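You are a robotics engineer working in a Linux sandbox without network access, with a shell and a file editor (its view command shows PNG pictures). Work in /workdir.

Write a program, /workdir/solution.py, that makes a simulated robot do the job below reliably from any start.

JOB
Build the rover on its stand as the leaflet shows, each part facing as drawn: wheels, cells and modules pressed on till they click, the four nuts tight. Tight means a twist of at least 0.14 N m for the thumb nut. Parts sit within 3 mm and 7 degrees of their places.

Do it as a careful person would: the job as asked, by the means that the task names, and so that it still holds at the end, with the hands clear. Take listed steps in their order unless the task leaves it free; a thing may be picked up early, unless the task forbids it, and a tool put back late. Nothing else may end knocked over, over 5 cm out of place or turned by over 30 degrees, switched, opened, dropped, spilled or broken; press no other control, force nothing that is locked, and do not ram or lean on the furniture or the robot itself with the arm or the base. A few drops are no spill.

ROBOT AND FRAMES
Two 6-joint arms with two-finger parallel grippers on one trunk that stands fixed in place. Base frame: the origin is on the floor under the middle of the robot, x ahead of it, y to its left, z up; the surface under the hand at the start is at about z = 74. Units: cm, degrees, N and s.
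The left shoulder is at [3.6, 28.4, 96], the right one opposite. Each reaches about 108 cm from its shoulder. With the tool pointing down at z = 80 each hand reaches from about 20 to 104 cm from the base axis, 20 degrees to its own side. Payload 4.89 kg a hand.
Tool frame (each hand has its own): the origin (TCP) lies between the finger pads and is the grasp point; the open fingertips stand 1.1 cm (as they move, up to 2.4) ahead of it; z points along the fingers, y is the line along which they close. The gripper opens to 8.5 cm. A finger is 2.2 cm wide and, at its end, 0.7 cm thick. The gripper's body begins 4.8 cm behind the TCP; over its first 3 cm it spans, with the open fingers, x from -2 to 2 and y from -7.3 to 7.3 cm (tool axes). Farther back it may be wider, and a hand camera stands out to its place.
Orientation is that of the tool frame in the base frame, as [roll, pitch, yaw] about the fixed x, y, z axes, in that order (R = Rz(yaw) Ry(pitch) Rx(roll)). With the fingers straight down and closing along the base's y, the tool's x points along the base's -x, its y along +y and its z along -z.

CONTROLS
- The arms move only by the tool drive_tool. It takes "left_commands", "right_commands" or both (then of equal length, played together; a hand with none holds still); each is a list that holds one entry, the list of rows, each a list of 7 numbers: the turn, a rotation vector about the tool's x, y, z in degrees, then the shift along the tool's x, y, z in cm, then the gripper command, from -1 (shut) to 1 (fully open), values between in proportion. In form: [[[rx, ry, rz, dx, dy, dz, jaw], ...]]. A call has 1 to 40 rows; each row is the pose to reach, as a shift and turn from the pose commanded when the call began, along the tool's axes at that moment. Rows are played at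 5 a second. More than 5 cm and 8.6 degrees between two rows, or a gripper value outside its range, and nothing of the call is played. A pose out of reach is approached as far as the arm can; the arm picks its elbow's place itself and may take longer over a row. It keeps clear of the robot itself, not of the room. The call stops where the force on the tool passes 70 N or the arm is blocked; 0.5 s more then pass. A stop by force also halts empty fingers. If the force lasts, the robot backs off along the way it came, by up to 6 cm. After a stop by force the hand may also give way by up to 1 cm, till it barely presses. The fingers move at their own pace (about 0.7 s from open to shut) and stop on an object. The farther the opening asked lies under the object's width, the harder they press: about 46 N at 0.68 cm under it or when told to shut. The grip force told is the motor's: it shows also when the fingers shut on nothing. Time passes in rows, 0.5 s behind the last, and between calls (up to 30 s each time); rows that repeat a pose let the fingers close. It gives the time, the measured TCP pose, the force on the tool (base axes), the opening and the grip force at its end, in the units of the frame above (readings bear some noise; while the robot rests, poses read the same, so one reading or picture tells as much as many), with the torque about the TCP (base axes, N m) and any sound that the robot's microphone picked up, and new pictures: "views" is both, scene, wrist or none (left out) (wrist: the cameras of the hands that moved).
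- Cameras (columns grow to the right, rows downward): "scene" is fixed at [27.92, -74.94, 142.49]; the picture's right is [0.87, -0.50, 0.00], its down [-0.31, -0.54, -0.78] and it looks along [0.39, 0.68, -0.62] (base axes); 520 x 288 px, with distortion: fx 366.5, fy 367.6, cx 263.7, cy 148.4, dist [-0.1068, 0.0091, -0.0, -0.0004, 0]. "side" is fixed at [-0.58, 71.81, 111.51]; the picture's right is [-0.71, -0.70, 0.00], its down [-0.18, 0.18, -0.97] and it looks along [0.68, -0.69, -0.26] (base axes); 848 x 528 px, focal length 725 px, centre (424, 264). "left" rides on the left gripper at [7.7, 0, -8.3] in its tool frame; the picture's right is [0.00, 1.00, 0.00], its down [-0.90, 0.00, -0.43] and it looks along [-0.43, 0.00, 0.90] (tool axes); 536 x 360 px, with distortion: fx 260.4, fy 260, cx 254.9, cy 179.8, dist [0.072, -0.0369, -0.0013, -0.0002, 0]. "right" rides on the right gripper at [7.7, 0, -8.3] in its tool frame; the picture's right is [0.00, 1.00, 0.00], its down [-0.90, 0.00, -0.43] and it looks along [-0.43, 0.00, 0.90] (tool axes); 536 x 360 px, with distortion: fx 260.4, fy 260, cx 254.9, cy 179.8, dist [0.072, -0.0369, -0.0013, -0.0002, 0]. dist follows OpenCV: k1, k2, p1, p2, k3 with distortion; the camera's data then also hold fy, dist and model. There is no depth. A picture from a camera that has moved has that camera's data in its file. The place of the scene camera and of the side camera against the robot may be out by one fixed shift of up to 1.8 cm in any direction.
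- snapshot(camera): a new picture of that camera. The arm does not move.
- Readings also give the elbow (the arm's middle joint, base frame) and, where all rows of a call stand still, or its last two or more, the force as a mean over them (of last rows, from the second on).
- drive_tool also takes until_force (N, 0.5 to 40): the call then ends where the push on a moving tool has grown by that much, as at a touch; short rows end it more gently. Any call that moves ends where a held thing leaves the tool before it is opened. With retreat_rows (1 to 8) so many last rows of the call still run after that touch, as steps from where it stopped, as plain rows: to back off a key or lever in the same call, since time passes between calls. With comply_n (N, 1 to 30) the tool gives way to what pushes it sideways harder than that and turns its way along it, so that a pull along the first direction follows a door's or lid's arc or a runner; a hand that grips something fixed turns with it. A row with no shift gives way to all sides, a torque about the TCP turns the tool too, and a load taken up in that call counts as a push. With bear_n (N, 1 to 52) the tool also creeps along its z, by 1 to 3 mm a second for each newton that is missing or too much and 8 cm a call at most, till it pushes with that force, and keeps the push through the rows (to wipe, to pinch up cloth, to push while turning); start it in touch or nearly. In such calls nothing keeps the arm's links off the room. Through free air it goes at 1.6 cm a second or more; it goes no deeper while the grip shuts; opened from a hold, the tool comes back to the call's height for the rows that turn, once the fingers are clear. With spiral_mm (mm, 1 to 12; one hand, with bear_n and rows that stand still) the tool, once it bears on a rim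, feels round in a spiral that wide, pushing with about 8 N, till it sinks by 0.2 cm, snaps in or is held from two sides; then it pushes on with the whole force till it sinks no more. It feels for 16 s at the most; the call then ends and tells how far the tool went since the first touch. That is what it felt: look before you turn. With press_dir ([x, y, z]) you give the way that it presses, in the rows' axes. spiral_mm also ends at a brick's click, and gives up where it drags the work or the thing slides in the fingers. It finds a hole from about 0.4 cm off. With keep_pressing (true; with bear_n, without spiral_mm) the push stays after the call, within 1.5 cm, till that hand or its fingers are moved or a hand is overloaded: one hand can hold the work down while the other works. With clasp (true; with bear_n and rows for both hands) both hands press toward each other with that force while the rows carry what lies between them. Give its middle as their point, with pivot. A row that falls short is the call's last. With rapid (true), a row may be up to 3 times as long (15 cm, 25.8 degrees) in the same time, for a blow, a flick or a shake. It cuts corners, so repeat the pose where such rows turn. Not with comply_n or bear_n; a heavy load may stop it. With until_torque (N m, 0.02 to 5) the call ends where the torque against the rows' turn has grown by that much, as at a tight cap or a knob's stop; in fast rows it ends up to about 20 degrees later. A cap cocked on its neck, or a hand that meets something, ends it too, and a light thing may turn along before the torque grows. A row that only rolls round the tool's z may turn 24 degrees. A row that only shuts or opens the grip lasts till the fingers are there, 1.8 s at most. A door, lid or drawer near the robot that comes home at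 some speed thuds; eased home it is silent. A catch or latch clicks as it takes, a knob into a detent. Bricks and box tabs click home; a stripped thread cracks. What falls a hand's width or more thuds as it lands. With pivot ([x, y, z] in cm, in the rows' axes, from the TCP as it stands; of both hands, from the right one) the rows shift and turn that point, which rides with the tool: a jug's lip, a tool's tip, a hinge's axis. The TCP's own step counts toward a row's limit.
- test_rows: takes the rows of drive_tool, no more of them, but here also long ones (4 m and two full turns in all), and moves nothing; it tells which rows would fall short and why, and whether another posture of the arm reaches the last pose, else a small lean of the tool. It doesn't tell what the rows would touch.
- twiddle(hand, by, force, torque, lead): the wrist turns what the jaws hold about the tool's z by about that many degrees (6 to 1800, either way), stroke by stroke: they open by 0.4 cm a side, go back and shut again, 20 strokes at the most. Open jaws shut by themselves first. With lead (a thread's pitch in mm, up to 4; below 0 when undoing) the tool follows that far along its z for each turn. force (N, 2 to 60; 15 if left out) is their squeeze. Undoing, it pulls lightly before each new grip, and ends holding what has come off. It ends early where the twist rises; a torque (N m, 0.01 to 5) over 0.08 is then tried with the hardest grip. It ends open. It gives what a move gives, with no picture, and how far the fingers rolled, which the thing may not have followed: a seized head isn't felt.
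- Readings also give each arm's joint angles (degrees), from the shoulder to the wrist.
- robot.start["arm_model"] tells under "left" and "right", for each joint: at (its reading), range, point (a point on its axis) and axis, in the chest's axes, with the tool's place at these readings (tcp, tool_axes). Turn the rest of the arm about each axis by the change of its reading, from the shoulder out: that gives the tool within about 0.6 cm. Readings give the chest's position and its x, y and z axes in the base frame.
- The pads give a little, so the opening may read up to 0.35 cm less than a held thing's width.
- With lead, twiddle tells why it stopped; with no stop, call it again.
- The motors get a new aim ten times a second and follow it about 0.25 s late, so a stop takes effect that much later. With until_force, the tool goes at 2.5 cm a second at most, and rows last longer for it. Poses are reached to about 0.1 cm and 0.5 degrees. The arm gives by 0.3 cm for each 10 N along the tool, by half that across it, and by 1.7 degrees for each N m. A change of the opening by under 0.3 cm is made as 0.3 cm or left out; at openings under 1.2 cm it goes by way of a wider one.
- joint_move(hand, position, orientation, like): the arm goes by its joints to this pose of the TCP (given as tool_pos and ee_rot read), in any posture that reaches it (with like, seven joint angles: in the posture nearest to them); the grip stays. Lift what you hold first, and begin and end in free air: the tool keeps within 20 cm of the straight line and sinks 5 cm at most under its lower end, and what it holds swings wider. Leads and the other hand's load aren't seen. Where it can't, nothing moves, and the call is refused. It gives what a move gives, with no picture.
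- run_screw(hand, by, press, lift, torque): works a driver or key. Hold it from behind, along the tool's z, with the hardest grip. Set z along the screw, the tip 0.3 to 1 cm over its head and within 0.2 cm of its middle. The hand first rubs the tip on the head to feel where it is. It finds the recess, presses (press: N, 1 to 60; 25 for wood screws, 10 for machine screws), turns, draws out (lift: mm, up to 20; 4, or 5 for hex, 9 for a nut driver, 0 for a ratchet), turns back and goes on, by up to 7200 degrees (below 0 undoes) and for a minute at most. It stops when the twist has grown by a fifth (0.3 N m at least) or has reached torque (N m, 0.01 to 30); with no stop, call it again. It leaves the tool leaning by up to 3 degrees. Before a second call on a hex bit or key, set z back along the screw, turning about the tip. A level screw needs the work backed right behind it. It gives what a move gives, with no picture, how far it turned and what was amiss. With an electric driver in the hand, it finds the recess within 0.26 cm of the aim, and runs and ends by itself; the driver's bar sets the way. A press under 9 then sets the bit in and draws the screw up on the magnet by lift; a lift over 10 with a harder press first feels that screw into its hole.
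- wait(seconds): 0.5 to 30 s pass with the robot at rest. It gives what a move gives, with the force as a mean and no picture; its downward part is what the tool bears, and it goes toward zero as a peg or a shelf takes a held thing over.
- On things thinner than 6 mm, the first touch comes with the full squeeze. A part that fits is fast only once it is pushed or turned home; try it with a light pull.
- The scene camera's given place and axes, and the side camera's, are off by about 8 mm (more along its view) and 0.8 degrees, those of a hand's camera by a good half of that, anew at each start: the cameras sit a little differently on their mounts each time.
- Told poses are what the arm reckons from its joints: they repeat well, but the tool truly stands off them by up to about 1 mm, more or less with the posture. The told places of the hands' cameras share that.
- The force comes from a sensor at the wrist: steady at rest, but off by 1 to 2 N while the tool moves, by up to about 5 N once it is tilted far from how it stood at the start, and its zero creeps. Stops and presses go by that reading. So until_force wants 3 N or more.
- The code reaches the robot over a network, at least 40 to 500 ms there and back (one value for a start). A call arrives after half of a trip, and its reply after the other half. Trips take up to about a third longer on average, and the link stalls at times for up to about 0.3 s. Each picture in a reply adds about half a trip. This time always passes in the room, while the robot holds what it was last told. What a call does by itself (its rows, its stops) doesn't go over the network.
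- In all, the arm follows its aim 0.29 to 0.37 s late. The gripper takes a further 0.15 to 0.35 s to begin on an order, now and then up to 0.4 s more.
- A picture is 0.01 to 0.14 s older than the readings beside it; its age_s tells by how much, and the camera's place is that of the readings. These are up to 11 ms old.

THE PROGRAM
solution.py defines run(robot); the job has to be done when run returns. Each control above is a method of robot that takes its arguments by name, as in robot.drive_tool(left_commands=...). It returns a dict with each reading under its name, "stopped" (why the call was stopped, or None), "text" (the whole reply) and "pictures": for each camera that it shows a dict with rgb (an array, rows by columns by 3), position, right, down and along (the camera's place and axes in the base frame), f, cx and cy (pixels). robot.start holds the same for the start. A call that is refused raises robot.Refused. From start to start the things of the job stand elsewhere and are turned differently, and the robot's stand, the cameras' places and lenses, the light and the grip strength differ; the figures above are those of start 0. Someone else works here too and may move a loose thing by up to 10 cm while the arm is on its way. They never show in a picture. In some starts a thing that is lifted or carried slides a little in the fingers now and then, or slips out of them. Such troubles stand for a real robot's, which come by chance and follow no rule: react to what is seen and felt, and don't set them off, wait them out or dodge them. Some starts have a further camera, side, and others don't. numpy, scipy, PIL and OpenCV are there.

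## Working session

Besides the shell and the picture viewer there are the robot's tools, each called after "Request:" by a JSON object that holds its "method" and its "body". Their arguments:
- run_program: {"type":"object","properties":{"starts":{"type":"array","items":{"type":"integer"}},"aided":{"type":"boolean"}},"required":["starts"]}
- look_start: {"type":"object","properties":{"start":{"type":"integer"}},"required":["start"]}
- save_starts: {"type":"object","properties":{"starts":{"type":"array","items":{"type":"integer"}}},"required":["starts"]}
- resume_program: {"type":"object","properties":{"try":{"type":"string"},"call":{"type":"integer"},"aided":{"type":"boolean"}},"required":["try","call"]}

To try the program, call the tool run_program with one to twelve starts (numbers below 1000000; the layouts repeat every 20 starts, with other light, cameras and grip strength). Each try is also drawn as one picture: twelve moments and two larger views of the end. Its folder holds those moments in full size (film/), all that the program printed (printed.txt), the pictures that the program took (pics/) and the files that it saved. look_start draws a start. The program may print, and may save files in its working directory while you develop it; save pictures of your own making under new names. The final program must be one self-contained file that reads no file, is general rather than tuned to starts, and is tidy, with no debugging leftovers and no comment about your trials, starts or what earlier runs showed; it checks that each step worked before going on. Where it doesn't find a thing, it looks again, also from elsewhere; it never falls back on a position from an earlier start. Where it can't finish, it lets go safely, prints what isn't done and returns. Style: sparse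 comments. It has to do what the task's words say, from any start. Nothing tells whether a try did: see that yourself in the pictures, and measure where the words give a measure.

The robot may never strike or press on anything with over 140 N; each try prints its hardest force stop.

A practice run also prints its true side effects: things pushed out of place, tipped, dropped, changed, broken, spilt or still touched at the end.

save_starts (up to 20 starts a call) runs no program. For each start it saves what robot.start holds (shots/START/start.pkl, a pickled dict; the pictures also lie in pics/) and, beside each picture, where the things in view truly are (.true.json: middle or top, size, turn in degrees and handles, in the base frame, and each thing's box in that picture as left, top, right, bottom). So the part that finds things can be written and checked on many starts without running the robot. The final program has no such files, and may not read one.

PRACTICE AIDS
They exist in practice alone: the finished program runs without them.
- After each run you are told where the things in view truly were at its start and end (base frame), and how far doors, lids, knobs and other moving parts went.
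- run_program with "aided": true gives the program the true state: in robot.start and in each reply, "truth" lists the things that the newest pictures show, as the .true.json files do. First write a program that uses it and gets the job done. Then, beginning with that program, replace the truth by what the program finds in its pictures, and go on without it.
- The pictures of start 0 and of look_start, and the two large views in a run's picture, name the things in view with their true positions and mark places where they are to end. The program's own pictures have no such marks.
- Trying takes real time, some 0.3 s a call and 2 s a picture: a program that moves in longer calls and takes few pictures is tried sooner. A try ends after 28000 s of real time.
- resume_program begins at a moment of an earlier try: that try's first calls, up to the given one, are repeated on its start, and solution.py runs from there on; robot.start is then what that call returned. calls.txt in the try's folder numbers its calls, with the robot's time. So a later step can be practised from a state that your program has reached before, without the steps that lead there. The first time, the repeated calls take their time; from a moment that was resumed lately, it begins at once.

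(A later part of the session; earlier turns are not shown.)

```bash
cd /workdir && cat src/a_geometry.py src/b_colours.py src/c_models.py
```

```text
"""Builds the rover on its stand, in the leaflet's order.

Parts are modelled as unions of boxes and cylinders and found by fitting these models to the
hand cameras' pictures. Grasps are planned against the same models. Units: cm, degrees, N.
"""
import itertools

import cv2
import numpy as np
from scipy.spatial import ConvexHull, cKDTree
from scipy.spatial.transform import Rotation

X, Y, Z = np.eye(3)
HANDS = ('left', 'right')


# ---------------------------------------------------------------- geometry

def unit(v):
    return v / np.maximum(np.linalg.norm(v, axis=-1, keepdims=True), 1e-12)


def frame(rotation=np.eye(3), origin=(0, 0, 0)):
    pose = np.eye(4)
    pose[:3, :3], pose[:3, 3] = rotation, origin
    return pose


def shift(*vector):
    return frame(origin=np.hstack(vector))


def spin(axis, degrees):
    return frame(Rotation.from_rotvec(unit(np.asarray(axis, float)) * degrees, degrees=True).as_matrix())


def inverse(pose):
    return frame(pose[:3, :3].T, -pose[:3, :3].T @ pose[:3, 3])


def apply(pose, points):
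    return np.asarray(points, float) @ pose[:3, :3].T + pose[:3, 3]


def moved(pose, origin):
    return frame(pose[:3, :3], origin)


def twisted(pose, twist):
    """The pose turned about its own origin by twist[:3] (radians, base axes) and shifted by twist[3:]."""
    return frame(Rotation.from_rotvec(twist[:3]).as_matrix() @ pose[:3, :3], pose[:3, 3] + twist[3:])


def twist_between(start, end):
    return np.r_[Rotation.from_matrix(end[:3, :3] @ start[:3, :3].T).as_rotvec(), end[:3, 3] - start[:3, 3]]


def gap(a, b):
    """Distance and angle between two poses."""
    twist = twist_between(a, b)
    return np.linalg.norm(twist[3:]), np.degrees(np.linalg.norm(twist[:3]))


def angle(a, b):
    return np.degrees(np.arccos(np.clip(unit(a) @ unit(b), -1, 1)))


def swing(source, target):
    """The least turn that takes one direction into another."""
    axis = np.cross(source, target)
    if np.linalg.norm(axis) < 1e-9:
        axis = np.cross(source, X if abs(unit(source)[0]) < 0.9 else Y)
    return spin(axis, angle(source, target))


def spaced(length, step):
    """Evenly spread values in (-1, 1) for a stretch of that length."""
    count = max(1, int(np.ceil(length / step)))
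    return (np.arange(count) + 0.5) / count * 2 - 1


def box(material, xs, ys, zs):
    low, high = np.sort([xs, ys, zs]).T
    return [(False, (low + high) / 2, np.eye(3), (high - low) / 2, MATERIALS.index(material))]


def rod(material, radius, xs, ys, zs):
    """A cylinder along the one coordinate that is given as a pair."""
    spans = [np.atleast_1d(s) for s in (xs, ys, zs)]
    along = int(np.argmax([len(s) for s in spans]))
    axes = np.roll(np.eye(3), along + 1, axis=0)
    half = np.array([radius, radius, np.ptp(spans[along]) / 2])
    return [(True, np.array([s.mean() for s in spans]), axes, half, MATERIALS.index(material))]


def both(half, middle=0.0):
    return middle - half, middle + half


def plate(material, half_x, half_y, radius, zs):
    prims = box(material, both(half_x), both(half_y - radius), zs) + box(material, both(half_x - radius), both(half_y), zs)
    for x, y in itertools.product(both(half_x - radius), both(half_y - radius)):
        prims += rod(material, radius, x, y, zs)
    return prims


def walls(material, xs, ys, zs, thickness):
    """Four walls round the opening xs by ys."""
    (x0, x1), (y0, y1), t = sorted(xs), sorted(ys), thickness
    return (box(material, (x0 - t, x0), (y0 - t, y1 + t), zs) + box(material, (x1, x1 + t), (y0 - t, y1 + t), zs)
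            + box(material, (x0 - t, x1 + t), (y0 - t, y0), zs) + box(material, (x0 - t, x1 + t), (y1, y1 + t), zs))


class Shape:
    """A union of boxes and cylinders (round ones lie along their own z)."""

    def __init__(self, round_, centre, axes, half, material):
        self.round, self.centre, self.axes, self.half, self.material = round_, centre, axes, half, material

    @classmethod
    def of(cls, prims):
        return cls(*(np.array(column) for column in zip(*prims)))

    @classmethod
    def union(cls, shapes):
        return cls(*(np.concatenate(column) for column in zip(*(s.columns() for s in shapes))))

    def columns(self):
        return self.round, self.centre, self.axes, self.half, self.material

    def __len__(self):
        return len(self.round)

    def __getitem__(self, chosen):
        return Shape(*(column[chosen] for column in self.columns()))

    def at(self, pose):
        return Shape(self.round, apply(pose, self.centre), pose[:3, :3] @ self.axes, self.half, self.material)

    def points(self, index, local):
        """Points given in units of their primitives' half sizes."""
        return self.centre[index] + np.einsum('nij,nj->ni', self.axes[index], local * self.half[index])

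    def distance(self, points):
        """Signed distance of each point from the shape."""
        local = np.abs((points[None] - self.centre[:, None]) @ self.axes)
        out = local - self.half[:, None]
        out[self.round, :, 0] = np.hypot(local[self.round, :, 0], local[self.round, :, 1]) - self.half[self.round, :1]
        out[self.round, :, 1] = -1e3
        beyond = np.maximum(out, 0)
        deepest = np.maximum(np.maximum(out[..., 0], out[..., 1]), out[..., 2])
        return (np.sqrt(np.einsum('mni,mni->mn', beyond, beyond)) + np.minimum(deepest, 0)).min(0)

    def cast(self, eye, rays):
        """For unit rays from the eye: distance to the first hit, its primitive (-1: none) and its normal."""
        count = len(rays)
        depth, index, normal = np.full(count, np.inf), np.full(count, -1), np.zeros((count, 3))
        offset = self.centre - eye
        reach = np.einsum('mi,mi->m', offset, offset) - np.einsum('mi,mi->m', self.half, self.half)
        prim, ray = np.nonzero(offset @ rays.T > np.where(reach > 0, np.sqrt(np.abs(reach)), -np.inf)[:, None])
        origin = np.einsum('mi,mij->mj', -offset, self.axes)[prim]
        way = np.einsum('ni,nij->nj', rays[ray], self.axes[prim])
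        way[np.abs(way) < 1e-9] = 1e-9
        half, is_round = self.half[prim], self.round[prim]
        middle, spread = -origin / way, half / np.abs(way)
        o, w = origin[is_round, :2], way[is_round, :2]
        square = np.einsum('ni,ni->n', w, w)
        centre = -np.einsum('ni,ni->n', o, w) / square
        chord = centre ** 2 - (np.einsum('ni,ni->n', o, o) - half[is_round, 0] ** 2) / square
        middle[is_round, :2] = centre[:, None]
        spread[is_round, :2] = np.where(chord > 0, np.sqrt(np.abs(chord)), -1.0)[:, None]
        enter = middle - spread
        face, near = enter.argmax(1), enter.max(1)
        hits = np.nonzero((near < (middle + spread).min(1)) & (near > 0))[0]
        hits = hits[np.argsort(-near[hits])]
        first = np.full(count, -1)
        first[ray[hits]] = hits
        seen = first >= 0
        hits = first[seen]
        local = -np.eye(3)[face[hits]] * np.sign(way[hits])
        side = is_round[hits] & (face[hits] < 2)
        local[side] = unit((origin[hits] + way[hits] * near[hits, None])[side] * (1, 1, 0))
        depth[seen], index[seen] = near[hits], prim[hits]
        normal[seen] = np.einsum('nij,nj->ni', self.axes[prim[hits]], local)
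        return depth, index, normal

    def creases(self, step):
        """Samples along the box edges and cylinder rims: primitive, local place, local direction."""
        rows = []
        for i, half in enumerate(self.half):
            if self.round[i]:
                a = np.pi * spaced(max(2 * np.pi * half[0], 10 * step), step)
                for z in (-1, 1) if half[2] > 0.02 else (1,):
                    rows.append(np.c_[a * 0 + i, np.cos(a), np.sin(a), a * 0 + z, -np.sin(a), np.cos(a), a * 0])
                continue
            for k in range(3):
                t = spaced(2 * half[k], step)
                for a, b in itertools.product((-1, 1), repeat=2) if half[k] > 0.06 else ():
                    place = np.roll(np.c_[t, t * 0 + a, t * 0 + b], k, axis=1)
                    rows.append(np.c_[t * 0 + i, place, np.tile(np.eye(3)[k], (len(t), 1))])
        return np.vstack(rows)

    def outlines(self, eye, step):
        """Samples along the cylinders' sides as the eye sees them, in the form of creases()."""
        rows = [np.zeros((0, 7))]
        for i in np.nonzero(self.round & (self.half[:, 2] > 0.06))[0]:
            x, y, _ = (eye - self.centre[i]) @ self.axes[i]
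            if np.hypot(x, y) > 1.5 * self.half[i, 0]:
                t = spaced(2 * self.half[i, 2], step)
                for a in both(np.arccos(self.half[i, 0] / np.hypot(x, y)), np.arctan2(y, x)):
                    rows.append(np.c_[t * 0 + i, t * 0 + np.cos(a), t * 0 + np.sin(a), t, t * 0, t * 0, t * 0 + 1])
        return np.vstack(rows)

    def skin(self, step):
        """Points that cover the outer surface, edges included."""
        index, local = [], []
        for i, half in enumerate(self.half):
            x, y, z = (np.linspace(-1, 1, int(np.ceil(2 * h / step)) + 1) for h in half)
            if self.round[i]:
                a = np.pi * spaced(max(2 * np.pi * half[0], 8 * step), step)
                grid = np.array([(np.cos(b), np.sin(b), c) for b in a for c in z]
                                + [(p, q, c) for p in x for q in y for c in (-1, 1) if p * p + q * q < 0.9])
            else:
                grid = np.stack(np.meshgrid(x, y, z), -1).reshape(-1, 3)
                grid = grid[np.abs(grid).max(1) > 0.999]
            index.append(np.full(len(grid), i))
            local.append(grid)
        points = self.points(np.concatenate(index), np.vstack(local))
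        points = points[np.concatenate([self.distance(p) for p in np.array_split(points, len(points) // 2000 + 1)]) > -0.02]
        return points[np.unique(np.round(points / (0.4 * step)), axis=0, return_index=True)[1]]


# ---------------------------------------------------------------- models

# colours of upward faces, as multiples of the table's colour
COLOURS = {
    'table': (1.0, 1.0, 1.0), 'black': (0.36, 0.30, 0.36), 'deck': (0.66, 0.56, 0.74), 'grey': (1.08, 0.92, 1.08),
    'steel': (1.15, 0.95, 1.10), 'white': (1.50, 1.27, 1.45), 'red': (1.50, 0.48, 0.50), 'orange': (1.52, 0.65, 0.32),
    'wood': (1.52, 1.10, 0.90), 'yellow': (1.55, 1.12, 0.45), 'brass': (1.35, 0.90, 0.35), 'pcb': (0.32, 0.72, 0.46),
    'teal': (0.42, 0.95, 1.05), 'blue': (0.48, 0.65, 1.35), 'purple': (0.78, 0.32, 1.10)}
MATERIALS = list(COLOURS)
PALETTE = np.array(list(COLOURS.values()))


# The stand's frame: origin on the table under the chassis' middle, the motors toward +x.
# A part's frame has the stand's axes when the part is in its place (the left one of a pair).
FLOOR, DECK_TOP = 2.6, 6.6
STUDS = ((8.4, 4.6), (8.4, -4.6), (-8.2, 4.0), (-8.2, -4.0))
STUD_TOP = 7.55
CELL_ROWS = (-2.4, -5.6)
HOLDER_TOP = 1.2


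def chassis_shape():
    def up(height):
        return FLOOR, FLOOR + height

    prims = plate('red', 9.5, 6.0, 1.1, (FLOOR - 0.4, FLOOR))
    for x, y in STUDS:
        prims += rod('steel', 0.29, x, y, (FLOOR, STUD_TOP))
    for x in (2.0, 6.2):
        prims += rod('steel', 0.29, x, 0, up(0.8))
    for s in (-1, 1):
        prims += walls('red', (0.28, 6.92), (s * 3.58, s * 5.63), up(0.7), 0.31)
        prims += box('red', (0.2, 2.8), (s * 3.27, s * 3.58), up(2.0))
        for xs in ((0.2, 1.1), (1.9, 2.8)):
            prims += box('red', xs, (s * 5.63, s * 5.94), up(2.0))
        for x in CELL_ROWS:
            prims += box('yellow' if s < 0 else 'black', both(0.9, x), (s * 3.35, s * 3.8), up(1.7))
            for k in (-1, 1):
                prims += box('black', (x + k * 0.98, x + k * 1.25), (s * 2.23, s * 2.88), up(1.1))
    for x in CELL_ROWS:
        prims += box('black', both(0.6, x), both(3.35), up(0.14))
    return Shape.of(prims + box('wood', (-3.0, 9.0), both(3.2), (0, FLOOR - 0.4)))


def trays_shape():
    """The module holder, the cell rack and the wheel chocks."""
    prims = box('wood', (-4.2, 10.2), (-26.3, -12.7), (0, HOLDER_TOP)) + box('wood', (-6.2, 2.2), (14.7, 23.5), (0, 0.35))
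    for x, y, half_x, half_y in ((7.2, -17.3, 0.35, 1.85), (-0.6, -23.7, 0.45, 0.45), (-0.6, -16.9, 0.3, 0.75), (7.2, -23.9, 0.3, 0.85)):
        prims += box('black', both(half_x, x), both(half_y, y), both(0.01, HOLDER_TOP))
    for x, y in itertools.product((-5.23, -3.37, -0.63, 1.23), (16.5, 21.7)):
        prims += box('black', both(0.17, x), both(0.37, y), (0.35, 0.7))
    for y in (-23.5, 23.5):
        prims += box('wood', (-17.2, -10.8), both(2.2, y), (0, 0.4))
        for x in (-15.7, -11.9):
            prims += box('black', both(0.2, x), both(1.0, y), (0.4, 1.1))
    return Shape.of(prims)


CHASSIS, TRAYS = chassis_shape(), trays_shape()
LEAFLET = Shape.of(box('white', (0, 0.3), both(20.7), (0, 29.7))).at(spin(Y, 30))


def fingertip(opening):
    """How far the fingertips stand ahead of the TCP."""
    return np.sqrt(5.75 ** 2 - (opening / 2 - 0.55) ** 2) - 3.35


def finger_shape(opening, closed=None):
    """The fingers and their links in the tool frame; with closed, all that they sweep in closing so far."""
    inner = opening if closed is None else closed
    tip, back = max(fingertip(opening), fingertip(inner)), fingertip(opening)
    prims = []
    for s in (-1, 1):
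        for half_x, outer, zs in ((1.1, 0.7, (back - 3.8, tip)), (1.1, 1.25, (back - 3.8, tip - 0.65)),
                                  (1.5, 2.4, (back - 4.6, tip - 3.75)), (1.95, 4.0, (back - 7.5, tip - 4.35))):
            prims += box('black', both(half_x), (s * inner / 2, s * min(opening / 2 + outer, 7.5)), zs)
    return Shape.of(prims)


HAND_BODY = Shape.of(box('black', both(2.2), both(4.3), (-10, -4.7)) + box('black', both(2.2), both(7.5), (-10, -5.5))
                     + rod('black', 4.3, 0, 0, (-31, -8.8)) + box('black', (-6.1, 0), both(2.5), (-13, -8.0))
                     + box('black', (0, 10.5), both(2.0), (-13.2, -7.8)))


def turns(axis, count):
    return [spin(axis, 360 * k / count) for k in range(count)]


class Kind:
    """A sort of part.

    same: turns that leave it alike; keys: the colours to look for;
    grips: (closing axis, width, middle of the gripped faces, their half sizes) in its frame.
    """

    def __init__(self, name, count, prims, keys, same, grips, axis=None):
        self.name, self.count, self.shape, self.same, self.grips, self.axis = name, count, Shape.of(prims), same, grips, axis
        self.keys = [MATERIALS.index(key) for key in keys]
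        self.skin = self.shape.skin(0.25 if name != 'deck' else 0.5)
        self.middle = self.skin.mean(0)
        self.radius = np.linalg.norm(self.skin - self.middle, axis=1).max()


def deck_prims():
    prims = plate('deck', 9.5, 5.8, 1.1, (-0.4, 0)) + box('orange', both(0.45), both(2.5), (0, 2.37))
    for x, y, half_x, half_y in ((4.8, 0, 0.35, 1.85), (-4.2, 3.0, 0.45, 0.45), (-7.6, 0, 0.3, 0.76)):
        prims += walls('white', both(half_x, x), both(half_y, y), (0, 0.8), 0.3)
    for x, y in STUDS:
        prims += rod('black', 0.35, x, y, both(0.01))
    return prims


def board_prims():
    top = 0.96
    return (box('pcb', both(2.1), both(2.7), (0.8, top)) + box('black', both(1.98), both(2.58), (0, 0.8))
            + box('black', both(0.28), both(1.78), (-0.7, 0)) + walls('white', both(0.28, 0.6), both(0.82, 0.9), (top, top + 0.7), 0.31)
            + box('black', (-0.4, 0.9), (-2.1, -0.8), (top, top + 0.15)) + box('steel', (-2.05, -1.3), (0.82, 1.98), (top, top + 0.37))
            + rod('steel', 0.3, -1.4, -1.0, (top, top + 0.5)) + rod('steel', 0.3, -1.4, -1.9, (top, top + 0.5)))


def driver_prims():
    prims = (box('red', both(0.9), both(1.3), (0.6, 0.78)) + box('black', both(0.8), both(1.2), (0, 0.6))
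             + box('black', both(0.23), both(0.78), (-0.58, 0)) + box('grey', both(0.7), both(0.8), (0.78, 0.98)))
    for y in np.linspace(-0.72, 0.72, 5):
        prims += box('grey', both(0.7), both(0.08, y), (0.98, 1.7))
    return prims + box('black', both(0.66), both(0.7), (0.98, 1.66))


ONE = [np.eye(4)]
KINDS = {kind.name: kind for kind in (
    Kind('deck', 1, deck_prims(), ('orange',), ONE, [(X, 0.9, (0, 0, 1.4), (0, 2.5, 0.95))]),
    Kind('wheel', 2, rod('black', 2.78, 0, both(0.98), 0) + rod('brass', 2.2, 0, both(0.99), 0) + rod('brass', 0.62, 0, (-1.2, 0), 0),
         ('black', 'brass'), turns(Y, 24), [(X, 5.6, (0, 0, 0), (0, 1.0, 0.3))], Y),
    Kind('cell', 2, rod('purple', 0.92, 0, (-2.3, 3.25), 0) + rod('yellow', 0.92, 0, (-3.25, -2.3), 0),
         ('purple',), turns(Y, 24), [(X, 1.84, (0, 0, 0), (0, 1.1, 0.15))], Y),
    Kind('sonar', 1, box('blue', (-0.1, 0.58), both(2.19), (0.6, 2.78)) + box('black', both(0.58), both(1.1), (0, 0.6))
         + box('black', both(0.23), both(0.7), (-0.68, 0)) + rod('steel', 0.8, (-1.2, -0.1), 1.1, 1.7) + rod('steel', 0.8, (-1.2, -0.1), -1.1, 1.7),
         ('blue',), ONE, [(Y, 4.4, (0.24, 0, 1.7), (0.3, 0, 1.05))]),
    Kind('radio', 1, box('teal', both(0.97), both(0.97), (0, 1.58)) + box('black', both(0.39), both(0.39), (-0.68, 0))
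         + rod('brass', 0.3, 0, 0, (1.58, 2.0)) + rod('black', 0.27, 0, 0, (2.0, 4.45)),
         ('teal',), turns(Z, 4), [(X, 2.0, (0, 0, 0.8), (0, 0.9, 0.7))]),
    Kind('board', 1, board_prims(), ('pcb',), ONE, [(X, 4.2, (0, 0, 0.6), (0, 1.1, 0.35)), (Y, 5.4, (0, 0, 0.6), (1.1, 0, 0.35))]),
    Kind('motor', 2, box('grey', (-3.28, 0.92), both(1.0), both(1.12)) + rod('steel', 0.93, (0.92, 2.83), 0, 0)
         + rod('black', 0.93, (2.83, 3.24), 0, 0) + rod('brass', 0.26, -2.1, (1.0, 2.55), 0),
         ('grey',), ONE, [(Y, 2.0, (0.2, 0, 0), (0.7, 0, 1.1))]),
    Kind('nut', 4, rod('brass', 1.08, 0, 0, (0.33, 1.3)) + rod('brass', 0.7, 0, 0, (0, 0.33)) + rod('black', 0.38, 0, 0, (-0.01, 1.31)),
         ('brass',), turns(Z, 24), [(X, 2.2, (0, 0, 0.8), (0, 0.15, 0.45))], Z),
    Kind('spacer', 4, rod('white', 0.69, 0, 0, both(1.79)) + rod('black', 0.33, 0, 0, both(1.8)),
         ('white',), [a @ b for a in turns(X, 2) for b in turns(Z, 24)], [(X, 1.4, (0, 0, 0), (0, 0.1, 1.7))], Z),
    Kind('driver', 1, driver_prims(), ('black', 'red'), turns(Z, 2),
         [(Y, 2.6, (0, 0, 0.45), (0.8, 0, 0.33)), (X, 1.8, (0, 0, 0.45), (0, 1.1, 0.33))]))}
```

```bash
cd /workdir && cat src/d_vision.py src/e_arm.py dev/rec.py dev/e5.py dev/dims.py dev/build.sh
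```

```text
# ---------------------------------------------------------------- vision

LUMA_WEIGHT = np.eye(3) - 0.5 / 3


def table_colour(image):
    small = cv2.resize(image, None, fx=0.25, fy=0.25, interpolation=cv2.INTER_AREA).reshape(-1, 3)
    red, green = np.log((small[:, 0] + 4) / (small[:, 2] + 4)), np.log((small[:, 1] + 4) ** 2 / (small[:, 0] + 4) / (small[:, 2] + 4))
    likely = (small[:, 1] > 55) & (green > 0.12) & (green < 0.6) & (np.abs(red) < 0.4)
    return np.median(small[likely], axis=0) if likely.sum() > 200 else np.array([150.0, 175.0, 150.0])


class View:
    """One hand picture, undistorted and scaled so that the table is (1, 1, 1)."""

    def __init__(self, picture, mount, tool, opening):
        self.mount, self.tool, self.opening = mount, tool, opening
        right, along = unit(np.asarray(picture['right'], float)), unit(np.asarray(picture['along'], float))
        down = unit(np.cross(along, right))
        self.told = frame(np.c_[np.cross(down, along), down, along], picture['position'])
        self.f, self.middle = picture['f'], np.array([picture['cx'], picture['cy']])
        lens = np.array([[self.f, 0, picture['cx']], [0, picture.get('fy', self.f), picture['cy']], [0, 0, 1]])
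        ideal = lens.copy()
        ideal[1, 1] = self.f
        rgb = np.asarray(picture['rgb'], np.float32)
        self.size = np.array(rgb.shape[1::-1])
        maps = cv2.initUndistortRectifyMap(lens, np.asarray(picture.get('dist', np.zeros(5)), float), None, ideal,
                                           tuple(self.size), cv2.CV_32FC1)
        rgb = np.clip(cv2.remap(rgb, *maps, cv2.INTER_CUBIC, borderMode=cv2.BORDER_REPLICATE), 0, 255)
        self.table = table_colour(rgb)
        self.image = rgb / self.table.astype(np.float32)

    @property
    def pose(self):
        return self.told @ self.mount

    def project(self, points):
        local = apply(inverse(self.pose), points)
        return local[..., :2] / np.maximum(local[..., 2:], 0.5) * self.f + self.middle

    def rays(self, pixels):
        flat = (np.asarray(pixels, float) - self.middle) / self.f
        return unit(np.c_[flat, np.ones(len(flat))] @ self.pose[:3, :3].T)

    def contains(self, pixels, border=0):
        return np.all((pixels >= border) & (pixels <= self.size - 1 - border), axis=-1)

    def hand(self):
        return finger_shape(self.opening).at(self.tool)


def shaded(material, normal):
    return PALETTE[material] * (0.68 + 0.32 * normal[:, 2:])


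class Edges:
    """The visible edges of a shape in one view, with the picture's evidence across each."""
    STEP = 0.5

    def __init__(self, view, shape, pose, scenery, reach):
        placed, eye = shape.at(pose), view.pose[:3, 3]
        step = 4.0 * np.linalg.norm(pose[:3, 3] - eye) / view.f
        rows = np.vstack([shape.creases(step), placed.outlines(eye, step)])
        index, local = rows[:, 0].astype(int), rows[:, 1:4]
        points = placed.points(index, local)
        pixels = view.project(points)
        tangent = view.project(points + 0.01 * np.einsum('nij,nj->ni', placed.axes[index], rows[:, 4:])) - pixels
        normal = unit(tangent[:, ::-1] * (1, -1))
        keep = view.contains(pixels, 4) & (np.linalg.norm(tangent, axis=1) > 0.01 / step) & (placed.distance(points) > -0.004)
        index, local, points, pixels, normal = (a[keep] for a in (index, local, points, pixels, normal))

        world = Shape.union([placed, view.hand(), *scenery])
        probes = np.vstack([pixels + side * normal for side in (-0.3, 0.3, -1.3, 1.3)])
        depth, hit, facing = world.cast(eye, view.rays(probes))
        material = np.where(hit >= 0, world.material[hit], 0)
        facing[hit < 0] = 0.7 * Z
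        colour = shaded(material, facing).reshape(4, -1, 3)
        depth, hit, facing, material = depth.reshape(4, -1), hit.reshape(4, -1), facing.reshape(4, -1, 3), material.reshape(4, -1)
        depth = depth - np.linalg.norm(points - eye, axis=1)
        own = (hit >= 0) & (hit < len(placed))
        keep = (depth[:2].min(0) > -0.25) & (own[:2] & (np.abs(depth[:2]) < 0.25)).any(0)
        keep &= ~((depth < -0.5) & ~own).any(0)
        keep &= (material[0] != material[1]) | (np.einsum('ni,ni->n', facing[0], facing[1]) < 0.7)
        contrast = (colour[1] + colour[3] - colour[0] - colour[2]) / 2 @ LUMA_WEIGHT
        keep &= np.linalg.norm(contrast, axis=1) > 0.05
        self.view, self.index, self.local, self.normal = view, index[keep], local[keep], normal[keep]
        self.points, self.pixels = shape.points(self.index, self.local), pixels[keep]
        self.offsets = np.arange(-reach, reach + 0.01, self.STEP)
        self.peaks, self.places = self.evidence(unit(contrast[keep]) @ LUMA_WEIGHT)

    def evidence(self, expected):
        """Strength and place of each step in the expected sense along the normals."""
        if not len(expected):
            return np.zeros((2, 0, len(self.offsets)))
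        line = np.arange(-3, len(self.offsets) + 3) * self.STEP + self.offsets[0]
        grid = self.pixels[:, None] + line[None, :, None] * self.normal[:, None]
        tangent = self.normal[:, None, ::-1] * (1, -1)
        profile = sum(cv2.remap(self.view.image, (grid + t * tangent).astype(np.float32), None, cv2.INTER_LINEAR,
                                borderMode=cv2.BORDER_REPLICATE) for t in (-1.2, 0, 1.2)) / 3
        profile = np.einsum('nsc,nc->ns', profile, expected)
        slope = (profile[:, 4:] - profile[:, :-4] + profile[:, 3:-1] - profile[:, 1:-3]) / 3
        before, here, after = slope[:, :-2], slope[:, 1:-1], slope[:, 2:]
        peaks = np.where((here > before) & (here >= after) & (here > 0.008), here, 0)
        fine = 0.5 * (before - after) / np.minimum(before - 2 * here + after, -1e-9)
        return peaks, self.offsets + self.STEP * np.clip(fine, -0.5, 0.5)

    def match(self, points, sigma):
        """Residual in pixels, weight, and gradient by each point's place."""
        pose = self.view.pose
        pixels = self.view.project(points)
        miss = self.places - np.einsum('ni,ni->n', pixels - self.pixels, self.normal)[:, None]
        best = np.arange(len(miss)), (np.sqrt(self.peaks) * np.exp(-0.5 * (miss / (1.5 * sigma)) ** 2)).argmax(1)
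        residual, strength = miss[best], self.peaks[best]
        weight = strength ** 2 / (strength ** 2 + 0.035 ** 2) / (1 + (residual / sigma) ** 2) ** 2
        slant = np.einsum('ni,ni->n', self.normal, (pixels - self.view.middle) / self.view.f)
        depth = (points - pose[:3, 3]) @ pose[:3, 2]
        return residual, weight, (np.c_[self.normal, -slant] * (self.view.f / depth)[:, None]) @ pose[:3, :3].T


# ---------------------------------------------------------------- arms

DOWN = frame(np.diag([-1.0, 1.0, -1.0]))
CAMERA = frame(np.c_[Y, unit(np.array([-0.9, 0, -0.43])), unit(np.array([-0.43, 0, 0.9]))], (7.7, 0, -8.3))
WIDE = 8.5


class Setback(Exception):
    """A step did not go as planned."""


def wrap(degrees):
    return (degrees + 180) % 360 - 180


def lean_and_heading(pose):
    lean = swing(-Z, pose[:3, 2])
    level = lean[:3, :3].T @ pose[:3, 1]
    return Rotation.from_matrix(lean[:3, :3]).as_rotvec(), np.degrees(np.arctan2(-level[0], level[1]))


def camera_aimed(target, distance, heading, tilt):
    """The tool pose whose camera looks at the target, tilted from straight down toward the heading."""
    tool = spin(Z, heading) @ spin(Y, 25.5 - tilt) @ DOWN
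    camera = tool @ CAMERA
    return moved(tool, np.asarray(target) - distance * camera[:3, 2] - camera[:3, 3])


class Hand:
    """One arm: its reach, its moves and its camera."""

    def __init__(self, robot, name):
        self.robot, self.name, self.reply = robot, name, robot.start
        self.side = 1 if name == 'left' else -1
        self.mount = np.eye(4)
        self.aim, self.jaw = self.pose, min(WIDE, self.opening)
        model = robot.start['arm_model'][name]
        chest = frame(np.array(robot.start['chest axes']).T, robot.start['chest position'])
        points, axes = apply(chest, model['point']), np.array(model['axis']) @ chest[:3, :3].T
        self.base, tool = points[0], self.pose
        self.wrist = (tool[:3, 3] - points[5]) @ tool[:3, 2]
        wrist = tool[:3, 3] - self.wrist * tool[:3, 2]
        self.offset = (wrist - self.base) @ axes[1]
        self.knuckle = np.linalg.norm(np.cross(wrist - points[4], axes[1]))
        self.links = [np.linalg.norm(np.cross(points[b] - points[a], axes[1])) for a, b in ((1, 3), (3, 4))]
        self.roll_sense, self.roll_zero = np.sign(axes[6] @ tool[:3, 2]), 0.0
        self.roll_zero = model['at'][6] - self.posture(tool)[1]

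    def read(self, what):
        return np.array(self.reply[f'{self.name}_{what}'], float)

    @property
    def pose(self):
        return frame(Rotation.from_euler('xyz', self.read('ee_rot'), degrees=True).as_matrix(), self.read('tool_pos'))

    @property
    def opening(self):
        return float(self.read('opening'))

    def posture(self, tool):
        """Slack in the arm's reach, the last joint's angle, and points along the wrist and forearm."""
        wrist = tool[:3, 3] - self.wrist * tool[:3, 2]
        flat = (wrist - self.base)[:2]
        distance = max(np.hypot(*flat), abs(self.offset) + 0.1)
        heading = np.arctan2(flat[1], flat[0]) - np.arcsin(self.offset / distance)
        across = np.array([-np.sin(heading), np.cos(heading), 0])
        ahead = unit(np.cross(tool[:3, 2], across))
        knuckle = wrist - self.knuckle * ahead
        chord = knuckle - self.offset * across - self.base
        length, (upper, fore) = np.linalg.norm(chord), self.links
        along = (length ** 2 + upper ** 2 - fore ** 2) / (2 * length)
        elbow = self.base + unit(chord) * along + np.cross(unit(chord), across) * np.sqrt(max(upper ** 2 - along ** 2, 0))
        roll = np.degrees(np.arctan2(np.cross(ahead, tool[:3, 0]) @ tool[:3, 2], ahead @ tool[:3, 0]))
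        links = np.vstack([np.linspace(wrist, knuckle - 2 * ahead, 4), np.linspace(knuckle, self.base + chord, 4),
                           np.linspace(self.base + chord, elbow, 6)])
        slack = min(upper + fore - 1.0 - length, distance - 24)
        return slack, wrap(self.roll_zero + self.roll_sense * roll), links

    def reaches(self, tool):
        slack, roll, _ = self.posture(tool)
        return slack > 0 and abs(roll) < 166

    def line(self, start, end, step=4.5):
        """Poses from start to end, turning the way round that the last joint allows."""
        (lean, heading), (last_lean, last_heading) = lean_and_heading(start), lean_and_heading(end)
        turn = wrap(last_heading - heading)
        for turn in (turn, turn - 360 * np.sign(turn)):
            swept = np.hypot(turn, np.degrees(np.linalg.norm(last_lean - lean)))
            count = int(np.ceil(max(gap(start, end)[0] / step, swept / min(7.5, 4 * step), 1)))
            poses = [frame(Rotation.from_rotvec(lean + t * (last_lean - lean)).as_matrix(), start[:3, 3] + t * (end - start)[:3, 3])
                     @ spin(Z, heading + t * turn) @ DOWN for t in np.arange(1, count + 1) / count]
            rolls = [self.posture(pose)[1] for pose in [start] + poses]
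            if np.abs(np.diff(rolls)).max() < 90:
                break
        return poses

    def call(self, control, **arguments):
        self.reply = getattr(self.robot, control)(**arguments)
        return self.reply

    def play(self, poses, jaw=None, **options):
        """Drives through the poses; returns why it stopped, or None."""
        if jaw is not None:
            self.jaw = jaw
        command = float(np.clip(self.jaw / WIDE * 2 - 1, -1, 1))
        while poses:
            rows = []
            for pose in poses[:40]:
                twist = twist_between(np.eye(4), inverse(self.aim) @ pose)
                if rows and np.linalg.norm(twist[:3]) > 2.7:
                    break
                rows.append([*np.degrees(twist[:3]).tolist(), *twist[3:].tolist(), command])
            stopped = self.call('drive_tool', **{f'{self.name}_commands': [rows]}, **options)['stopped']
            self.aim, poses = poses[len(rows) - 1], poses[len(rows):]
            if stopped or 'bear_n' in options:
                self.aim = self.pose
                return stopped
        return None

    def go(self, *waypoints, step=4.5, rest=1, **options):
        poses, start = [], self.aim
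        for end in waypoints:
            poses += self.line(start, end, step)
            start = end
        return self.play(poses + poses[-1:] * rest, **options)

    def look(self):
        picture = self.robot.snapshot(camera=self.name)['pictures'][self.name]
        return View(picture, self.mount, self.pose, self.opening)


# ---- development recorder
import pickle as _pickle, time as _time
_VIEWS = []
def _look(self):
    r = self.robot.snapshot(camera=self.name); picture = r['pictures'][self.name]
    d = dict(picture); d['reading'] = {k: v for k, v in self.reply.items() if k not in ('pictures', 'arm_model')}; d['hand'] = self.name; d['mount'] = self.mount.copy()
    v = View(picture, self.mount, self.pose, self.opening); v.name = 'v%03d' % len(_VIEWS); _VIEWS.append(v.name)
    _pickle.dump(d, open(v.name + '.pkl', 'wb'))
    return v
Hand.look = _look
np.set_printoptions(precision=3, suppress=True, linewidth=170)
def run(robot):
    t0=_time.time()
    H={n:Hand(robot,n) for n in HANDS}
    park={n:moved(DOWN,(42,58*h.side,108)) for n,h in H.items()}
    H['right'].go(park['right']); h=H['left']
    h.go(moved(DOWN,(50,10,108))); v=h.look()
    im=v.image; red=((im[...,0]>2*im[...,1])&(im[...,0]>1.9*im[...,2])&(im[...,0]>0.7)&(im[...,2]>0.7*im[...,1])).astype(np.uint8)
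    red=cv2.morphologyEx(red,cv2.MORPH_CLOSE,np.ones((7,7)))
    n,lab,st,_=cv2.connectedComponentsWithStats(red); k=1+st[1:,4].argmax(); r=v.rays(np.argwhere(lab==k)[:,::-1]); e=v.pose[:3,3]
    P=e+r*((76.6-e[2])/r[:,2:]); C=np.r_[(np.percentile(P,1,0)+np.percentile(P,99,0))[:2]/2,74]; print('C',C,'start',t0)
    for n in HANDS:
        h=H[n]; s=h.side
        poses=[camera_aimed(C+(0,0,3),d,s*yaw,tilt) for d,yaw,tilt in ((27,0,18),(26,-50,35),(24,-90,30),(27,-40,12),(26,40,25))]
        poses+=[moved(DOWN,C+(x,s*y,z)) for x,y,z in ((-18,10,25),(-18,34,25),(2,44,25),(0,24,25))]
        for p in poses:
            if not h.reaches(p): print(n,'skip',p[:3,3],h.posture(p)[:2]); continue
            st=h.go(p); h.look()
            print(n,st,(h.pose-h.aim)[:3,3],round(gap(h.pose,h.aim)[1],2),round(h.posture(h.pose)[1]-h.read('joint angles')[6],2),round(h.posture(h.pose)[0],1),h.read('joint angles')[3])
        h.go(park[n])
    print('end',_time.time())
import sys,glob,pickle; sys.path.insert(0,'/workdir/dev')
import numpy as np
for f in ('a_geometry','b_colours','c_models','d_vision'):
    try: exec(open(f'/workdir/src/{f}.py').read())
    except FileNotFoundError: pass
from mont import mont
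np.set_printoptions(precision=3,suppress=True,linewidth=170)
if 'finger_shape' not in dir():
    def finger_shape(w):
        tip=np.sqrt(5.75**2-(w/2-0.55)**2)-3.3
        return Shape.of(sum([box('black',both(1.15),(s*(w/2-.05),s*(w/2+1.3)),(tip-3.9,tip+.05))+box('black',both(1.9),(s*(w/2-1),s*7.5),(tip-8,tip-3.8)) for s in(-1,1)],[]))
def loadview(f,mount,hand='right'):
    p=pickle.load(open(f,'rb')); r=p['reading']
    v=View(p,mount,frame(Rotation.from_euler('xyz',r[hand+'_ee_rot'],degrees=True).as_matrix(),r[hand+'_tool_pos']),r[hand+'_opening']); v.name=f.split('/')[-1][:-4]; return v
x=np.load('/workdir/dev/he0r.npy'); MOUNT0=twisted(np.eye(4),x)
class D(dict):
    __getattr__=dict.__getitem__
def fitdims(model,d,pose,views,fixed=(),free=(1,1,1,1,1,1),mount=False,sched=((8,3),(5,2),(3,1.2),(2,.7),(2,.5),(2,.5)),scenery=(),nuis=0.05,damp=3):
    d=D(d); keys=[k for k in d if k not in fixed]; nk=len(keys); d0=dict(d); nv=len(views); off=np.zeros((nv,3)); told=[v.told.copy() for v in views]
    for reach,sigma in sched:
        sh=Shape.of(model(d)); E=[Edges(v,sh,pose,scenery,reach) for v in views]
        for it in range(4):
            sh=Shape.of(model(d)); alt=[Shape.of(model(D({**d,k:d[k]+1e-3}))) for k in keys]
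            n=12+nk+3*nv; H=np.zeros((n,n)); b=np.zeros(n); rs=[];ws=[]
            for vi,e in enumerate(E):
                if not len(e.index): continue
                loc=sh.points(e.index,e.local); P=apply(pose,loc); r,w,g=e.match(P,sigma); c=e.view.pose
                J=np.zeros((len(r),n)); J[:,:3]=np.cross(P-pose[:3,3],g); J[:,3:6]=g
                J[:,6:9]=-np.cross(P-c[:3,3],g)@e.view.told[:3,:3]; J[:,9:12]=-g@e.view.told[:3,:3]
                for i,a in enumerate(alt): J[:,12+i]=np.sum(((a.points(e.index,e.local)-loc)@pose[:3,:3].T)*g,1)/1e-3
                J[:,12+nk+3*vi:15+nk+3*vi]=-g
                H+=J.T@(J*w[:,None]); b+=J.T@(w*r); rs.append(r); ws.append(w)
            pr=np.r_[np.where(free,1e-2,1e14),[1e-2 if mount else 1e14]*6,[damp**2]*nk,[1/nuis**2]*3*nv]
            b[12:12+nk]-=damp**2*np.array([d[k]-d0[k] for k in keys]); b[12+nk:]-=off.ravel()/nuis**2
            s=np.linalg.solve(H+np.diag(pr),b); pose=twisted(pose,s[:6]); views[0].mount[:]=twisted(views[0].mount,s[6:12])
            for i,k in enumerate(keys): d[k]+=s[12+i]
            off+=s[12+nk:].reshape(-1,3)
            for v,t,o in zip(views,told,off): v.told=shift(o)@t
    rs=np.concatenate(rs); ws=np.concatenate(ws); sd=np.sqrt(np.diag(np.linalg.inv(H+np.diag(pr))))
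    print('pose',pose[:3,3],Rotation.from_matrix(pose[:3,:3]).as_euler('xyz',degrees=True),'n',len(rs),'w',ws.mean().round(2),'med',np.median(np.abs(rs)).round(2))
    print(' '.join('%s=%.3f(%d)'%(k,d[k],1000*sd[12+i]) for i,k in enumerate(keys)))
    return d,pose,off,E
def draw(v,sh,pose,scenery=(),size=420,r=None,E=None):
    e=Edges(v,sh,pose,scenery,2) if E is None else E
    uv=v.project(apply(pose,e.points)) if len(e.points) else v.project(pose[None,:3,3]); c=(uv.min(0)+uv.max(0))/2; r=r or max(np.ptp(uv,axis=0).max()/2*1.15,15); s=size/2/r
    M=np.array([[-s,0,size/2+s*c[0]],[0,-s,size/2+s*c[1]]])
    im=cv2.warpAffine(np.clip(255*(np.maximum(v.image,0)*v.table/255)**0.75,0,255)[:,:,::-1].astype(np.uint8),M,(size,size),flags=cv2.INTER_CUBIC)
    if len(e.points):
      _,w,_=e.match(apply(pose,e.points),0.8)
      for p,n,ww in zip(uv,e.normal,w):
        t=n[::-1]*(1,-1); a,b=[tuple(int(16*q) for q in M@np.r_[p+k*t,1]) for k in(-.8,.8)]
        cv2.line(im,a,b,(0,255,0) if ww>.25 else (255,0,255),1,cv2.LINE_AA,4)
    cv2.putText(im,getattr(v,'name',''),(4,14),0,.5,(0,255,255),1)
    return im
#!/bin/bash
# usage: build.sh [extra dev files...]
cd /workdir; cat src/[a-z]_*.py "$@" > solution.py; python3 -c "import ast;ast.parse(open('solution.py').read())"
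```

```bash
cd /workdir && ls pics | head -50; cat dev/mont.py; ls runs/006_start1; cat shots/0/pics/*scene.true.json | head -60
```

```text
a.png
m.png
m2.png
m3.png
ov0.png
ov10.png
ov15.png
ov5.png
import sys, cv2, numpy as np
def mont(files, out, cols=2, scale=1.5, flip=False, crop=None):
    ims=[]
    for f in files:
        i=cv2.imread(f) if isinstance(f,str) else f
        if crop: i=i[crop[1]:crop[3],crop[0]:crop[2]]
        if flip: i=i[::-1,::-1]
        i=cv2.resize(i,None,fx=scale,fy=scale,interpolation=cv2.INTER_CUBIC)
        if isinstance(f,str): cv2.putText(i,f.split('/')[-1][:-4],(4,16),0,0.55,(0,255,255),2)
        ims.append(i)
    h=max(i.shape[0] for i in ims); w=max(i.shape[1] for i in ims)
    ims=[cv2.copyMakeBorder(i,0,h-i.shape[0],0,w-i.shape[1],0) for i in ims]
    while len(ims)%cols: ims.append(np.zeros_like(ims[0]))
    cv2.imwrite(out,np.vstack([np.hstack(ims[k:k+cols]) for k in range(0,len(ims),cols)]))
if __name__=='__main__':
    import argparse
    a=argparse.ArgumentParser(); a.add_argument('files',nargs='+'); a.add_argument('-o',default='/workdir/pics/m.png'); a.add_argument('-c',type=int,default=2); a.add_argument('-s',type=float,default=1.5); a.add_argument('-f',action='store_true'); a.add_argument('--crop',type=int,nargs=4)
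    n=a.parse_args(); mont(n.files,n.o,n.c,n.s,n.f,n.crop)
calls.txt
film
film.png
pics
printed.txt
solution.py
v000.pkl
v001.pkl
v002.pkl
v003.pkl
v004.pkl
v005.pkl
v006.pkl
v007.pkl
v008.pkl
v009.pkl
v010.pkl
v011.pkl
v012.pkl
v013.pkl
v014.pkl
v015.pkl
v016.pkl
v017.pkl
v018.pkl
{"time_s": 0.0, "things": [{"name": "rover motor", "centre": [58.1, 20.7, 75.2], "size": [2.4, 6.6, 3.6], "yaw": 15.0, "tilt": 90, "foot_top_z": [74.0, 76.4], "box": [177, 113, 199, 126]}, {"name": "rover motor", "centre": [52.8, -8.2, 75.2], "size": [2.4, 6.6, 3.6], "yaw": 167.0, "tilt": 90, "foot_top_z": [74.0, 76.4], "box": [195, 168, 221, 184]}, {"name": "deck spacer", "centre": [60.0, 37.2, 75.8], "size": [1.4, 1.4, 3.6], "yaw": -160.0, "tilt": 0, "foot_top_z": [74.0, 77.6], "box": [171, 86, 177, 97]}, {"name": "deck spacer", "centre": [51.5, 17.1, 75.8], "size": [1.4, 1.4, 3.6], "yaw": -116.0, "tilt": 0, "foot_top_z": [74.0, 77.6], "box": [168, 122, 175, 134]}, {"name": "deck spacer", "centre": [67.5, 19.6, 75.8], "size": [1.4, 1.4, 3.6], "yaw": 91.0, "tilt": 0, "foot_top_z": [74.0, 77.6], "box": [212, 104, 217, 114]}, {"name": "deck spacer", "centre": [78.8, 17.1, 75.8], "size": [1.4, 1.4, 3.6], "yaw": 75.0, "tilt": 0, "foot_top_z": [74.0, 77.6], "box": [246, 97, 250, 106]}, {"name": "rover deck", "centre": [85.9, -32.7, 75.4], "size": [11.6, 19.0, 2.8], "yaw": 103.0, "tilt": 0, "foot_top_z": [74.0, 76.8], "box": [328, 163, 403, 223]}, {"name": "rover wheel", "centre": [56.2, 31.4, 77.2], "size": [5.6, 5.6, 2.2], "yaw": 0.0, "tilt": 90, "foot_top_z": [74.2, 80.2], "box": [160, 90, 177, 107]}, {"name": "rover wheel", "centre": [56.2, -15.4, 77.2], "size": [5.6, 5.6, 2.2], "yaw": 180.0, "tilt": 90, "foot_top_z": [74.2, 80.2], "box": [222, 173, 245, 195]}, {"name": "rover cell", "centre":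 [69.9, 39.4, 74.9], "size": [6.5, 1.8, 1.8], "yaw": -122.0, "tilt": 0, "foot_top_z": [74.0, 75.8], "box": [194, 77, 201, 90]}, {"name": "rover cell", "centre": [87.5, 38.0, 74.9], "size": [6.5, 1.8, 1.8], "yaw": 92.0, "tilt": 0, "foot_top_z": [74.0, 75.8]}, {"name": "thumb nut", "centre": [49.3, -19.0, 74.6], "size": [2.2, 2.2, 1.3], "yaw": 22.0, "tilt": 0, "foot_top_z": [74.0, 75.3], "box": [210, 206, 220, 216]}, {"name": "thumb nut", "centre": [64.1, -22.8, 74.6], "size": [2.2, 2.2, 1.3], "yaw": -64.0, "tilt": 0, "foot_top_z": [74.0, 75.3], "box": [271, 193, 280, 202]}, {"name": "thumb nut", "centre": [55.7, 1.8, 74.6], "size": [2.2, 2.2, 1.3], "yaw": -54.0, "tilt": 0, "foot_top_z": [74.0, 75.3], "box": [200, 150, 208, 157]}, {"name": "thumb nut", "centre": [53.4, -29.0, 74.6], "size": [2.2, 2.2, 1.3], "yaw": -16.0, "tilt": 0, "foot_top_z": [74.0, 75.3], "box": [245, 227, 255, 238]}, {"name": "control board", "centre": [54.2, 8.2, 75.2], "size": [5.4, 4.2, 2.4], "yaw": -25.0, "tilt": 0, "foot_top_z": [74.0, 76.4], "box": [181, 136, 199, 148]}]}
```

View /workdir/start0/pics/000_side.png

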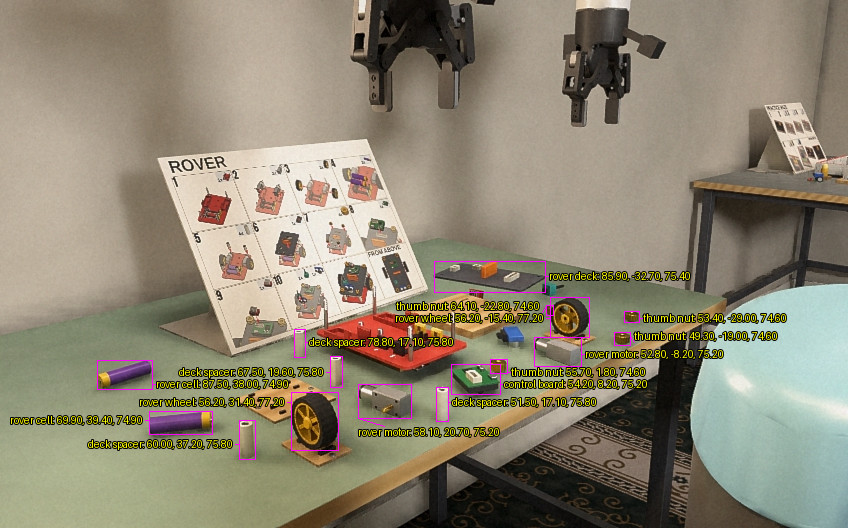

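```bash
cd /workdir && ls runs/006_start1/pics | head -50; cat runs/006_start1/printed.txt; python3 dev/mont.py $(ls runs/006_start1/pics/*.png | grep -E 'left|right' | tail -19 | head -12) -c 3 -s 1 -f
```

```text
000_left.json
000_left.png
000_right.json
000_right.png
000_scene.json
000_scene.png
000_side.json
000_side.png
004_left.json
004_left.png
006_left.json
006_left.png
008_left.json
008_left.png
011_left.json
011_left.png
013_left.json
013_left.png
016_left.json
016_left.png
018_left.json
018_left.png
020_left.json
020_left.png
023_left.json
023_left.png
025_left.json
025_left.png
029_right.json
029_right.png
031_right.json
031_right.png
033_right.json
033_right.png
036_right.json
036_right.png
038_right.json
038_right.png
041_right.json
041_right.png
043_right.json
043_right.png
045_right.json
045_right.png
048_right.json
048_right.png
C [58.97   3.568 74.   ] start 1798539118.608402
left None [-0.     0.012 -0.049] 0.14 0.11 21.0 86.1
left None [0.023 0.014 0.037] 0.29 -0.0 31.9 108.4
left None [ 0.03   0.046 -0.026] 0.33 -0.0 26.8 97.5
left None [ 0.013 -0.01  -0.008] 0.3 0.01 16.3 76.1
left None [-0.023  0.052 -0.03 ] 0.2 -0.04 23.6 91.4
left None [0.04  0.012 0.02 ] 0.14 -0.01 21.1 117.0
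left None [-0.05  -0.008  0.05 ] 0.14 0.08 11.1 128.9
left None [-0.01  -0.018 -0.03 ] 0.14 0.06 29.3 102.2
left None [-0.05  -0.038  0.06 ] 0.22 0.07 29.6 102.7
right None [-0.01   0.042 -0.029] 0.1 -0.03 16.9 77.4
right None [-0.007 -0.02   0.047] 0.18 0.02 28.9 101.5
right None [ 0.     0.008 -0.026] 0.14 -0.01 22.9 90.1
right None [ 0.013  0.004 -0.008] 0.14 0.1 12.1 65.9
right None [0.027 0.082 0.01 ] 0.33 0.09 18.9 81.8
right None [0.    0.002 0.02 ] 0.14 0.08 25.8 110.3
right None [-0.04   0.032  0.   ] 0.17 -0.03 12.8 127.1
right None [ 0.06  -0.048 -0.03 ] 0.22 0.03 29.4 102.4
right None [ 0.     0.022 -0.02 ] 0.14 0.04 27.6 99.0
end 1798539156.873579
```

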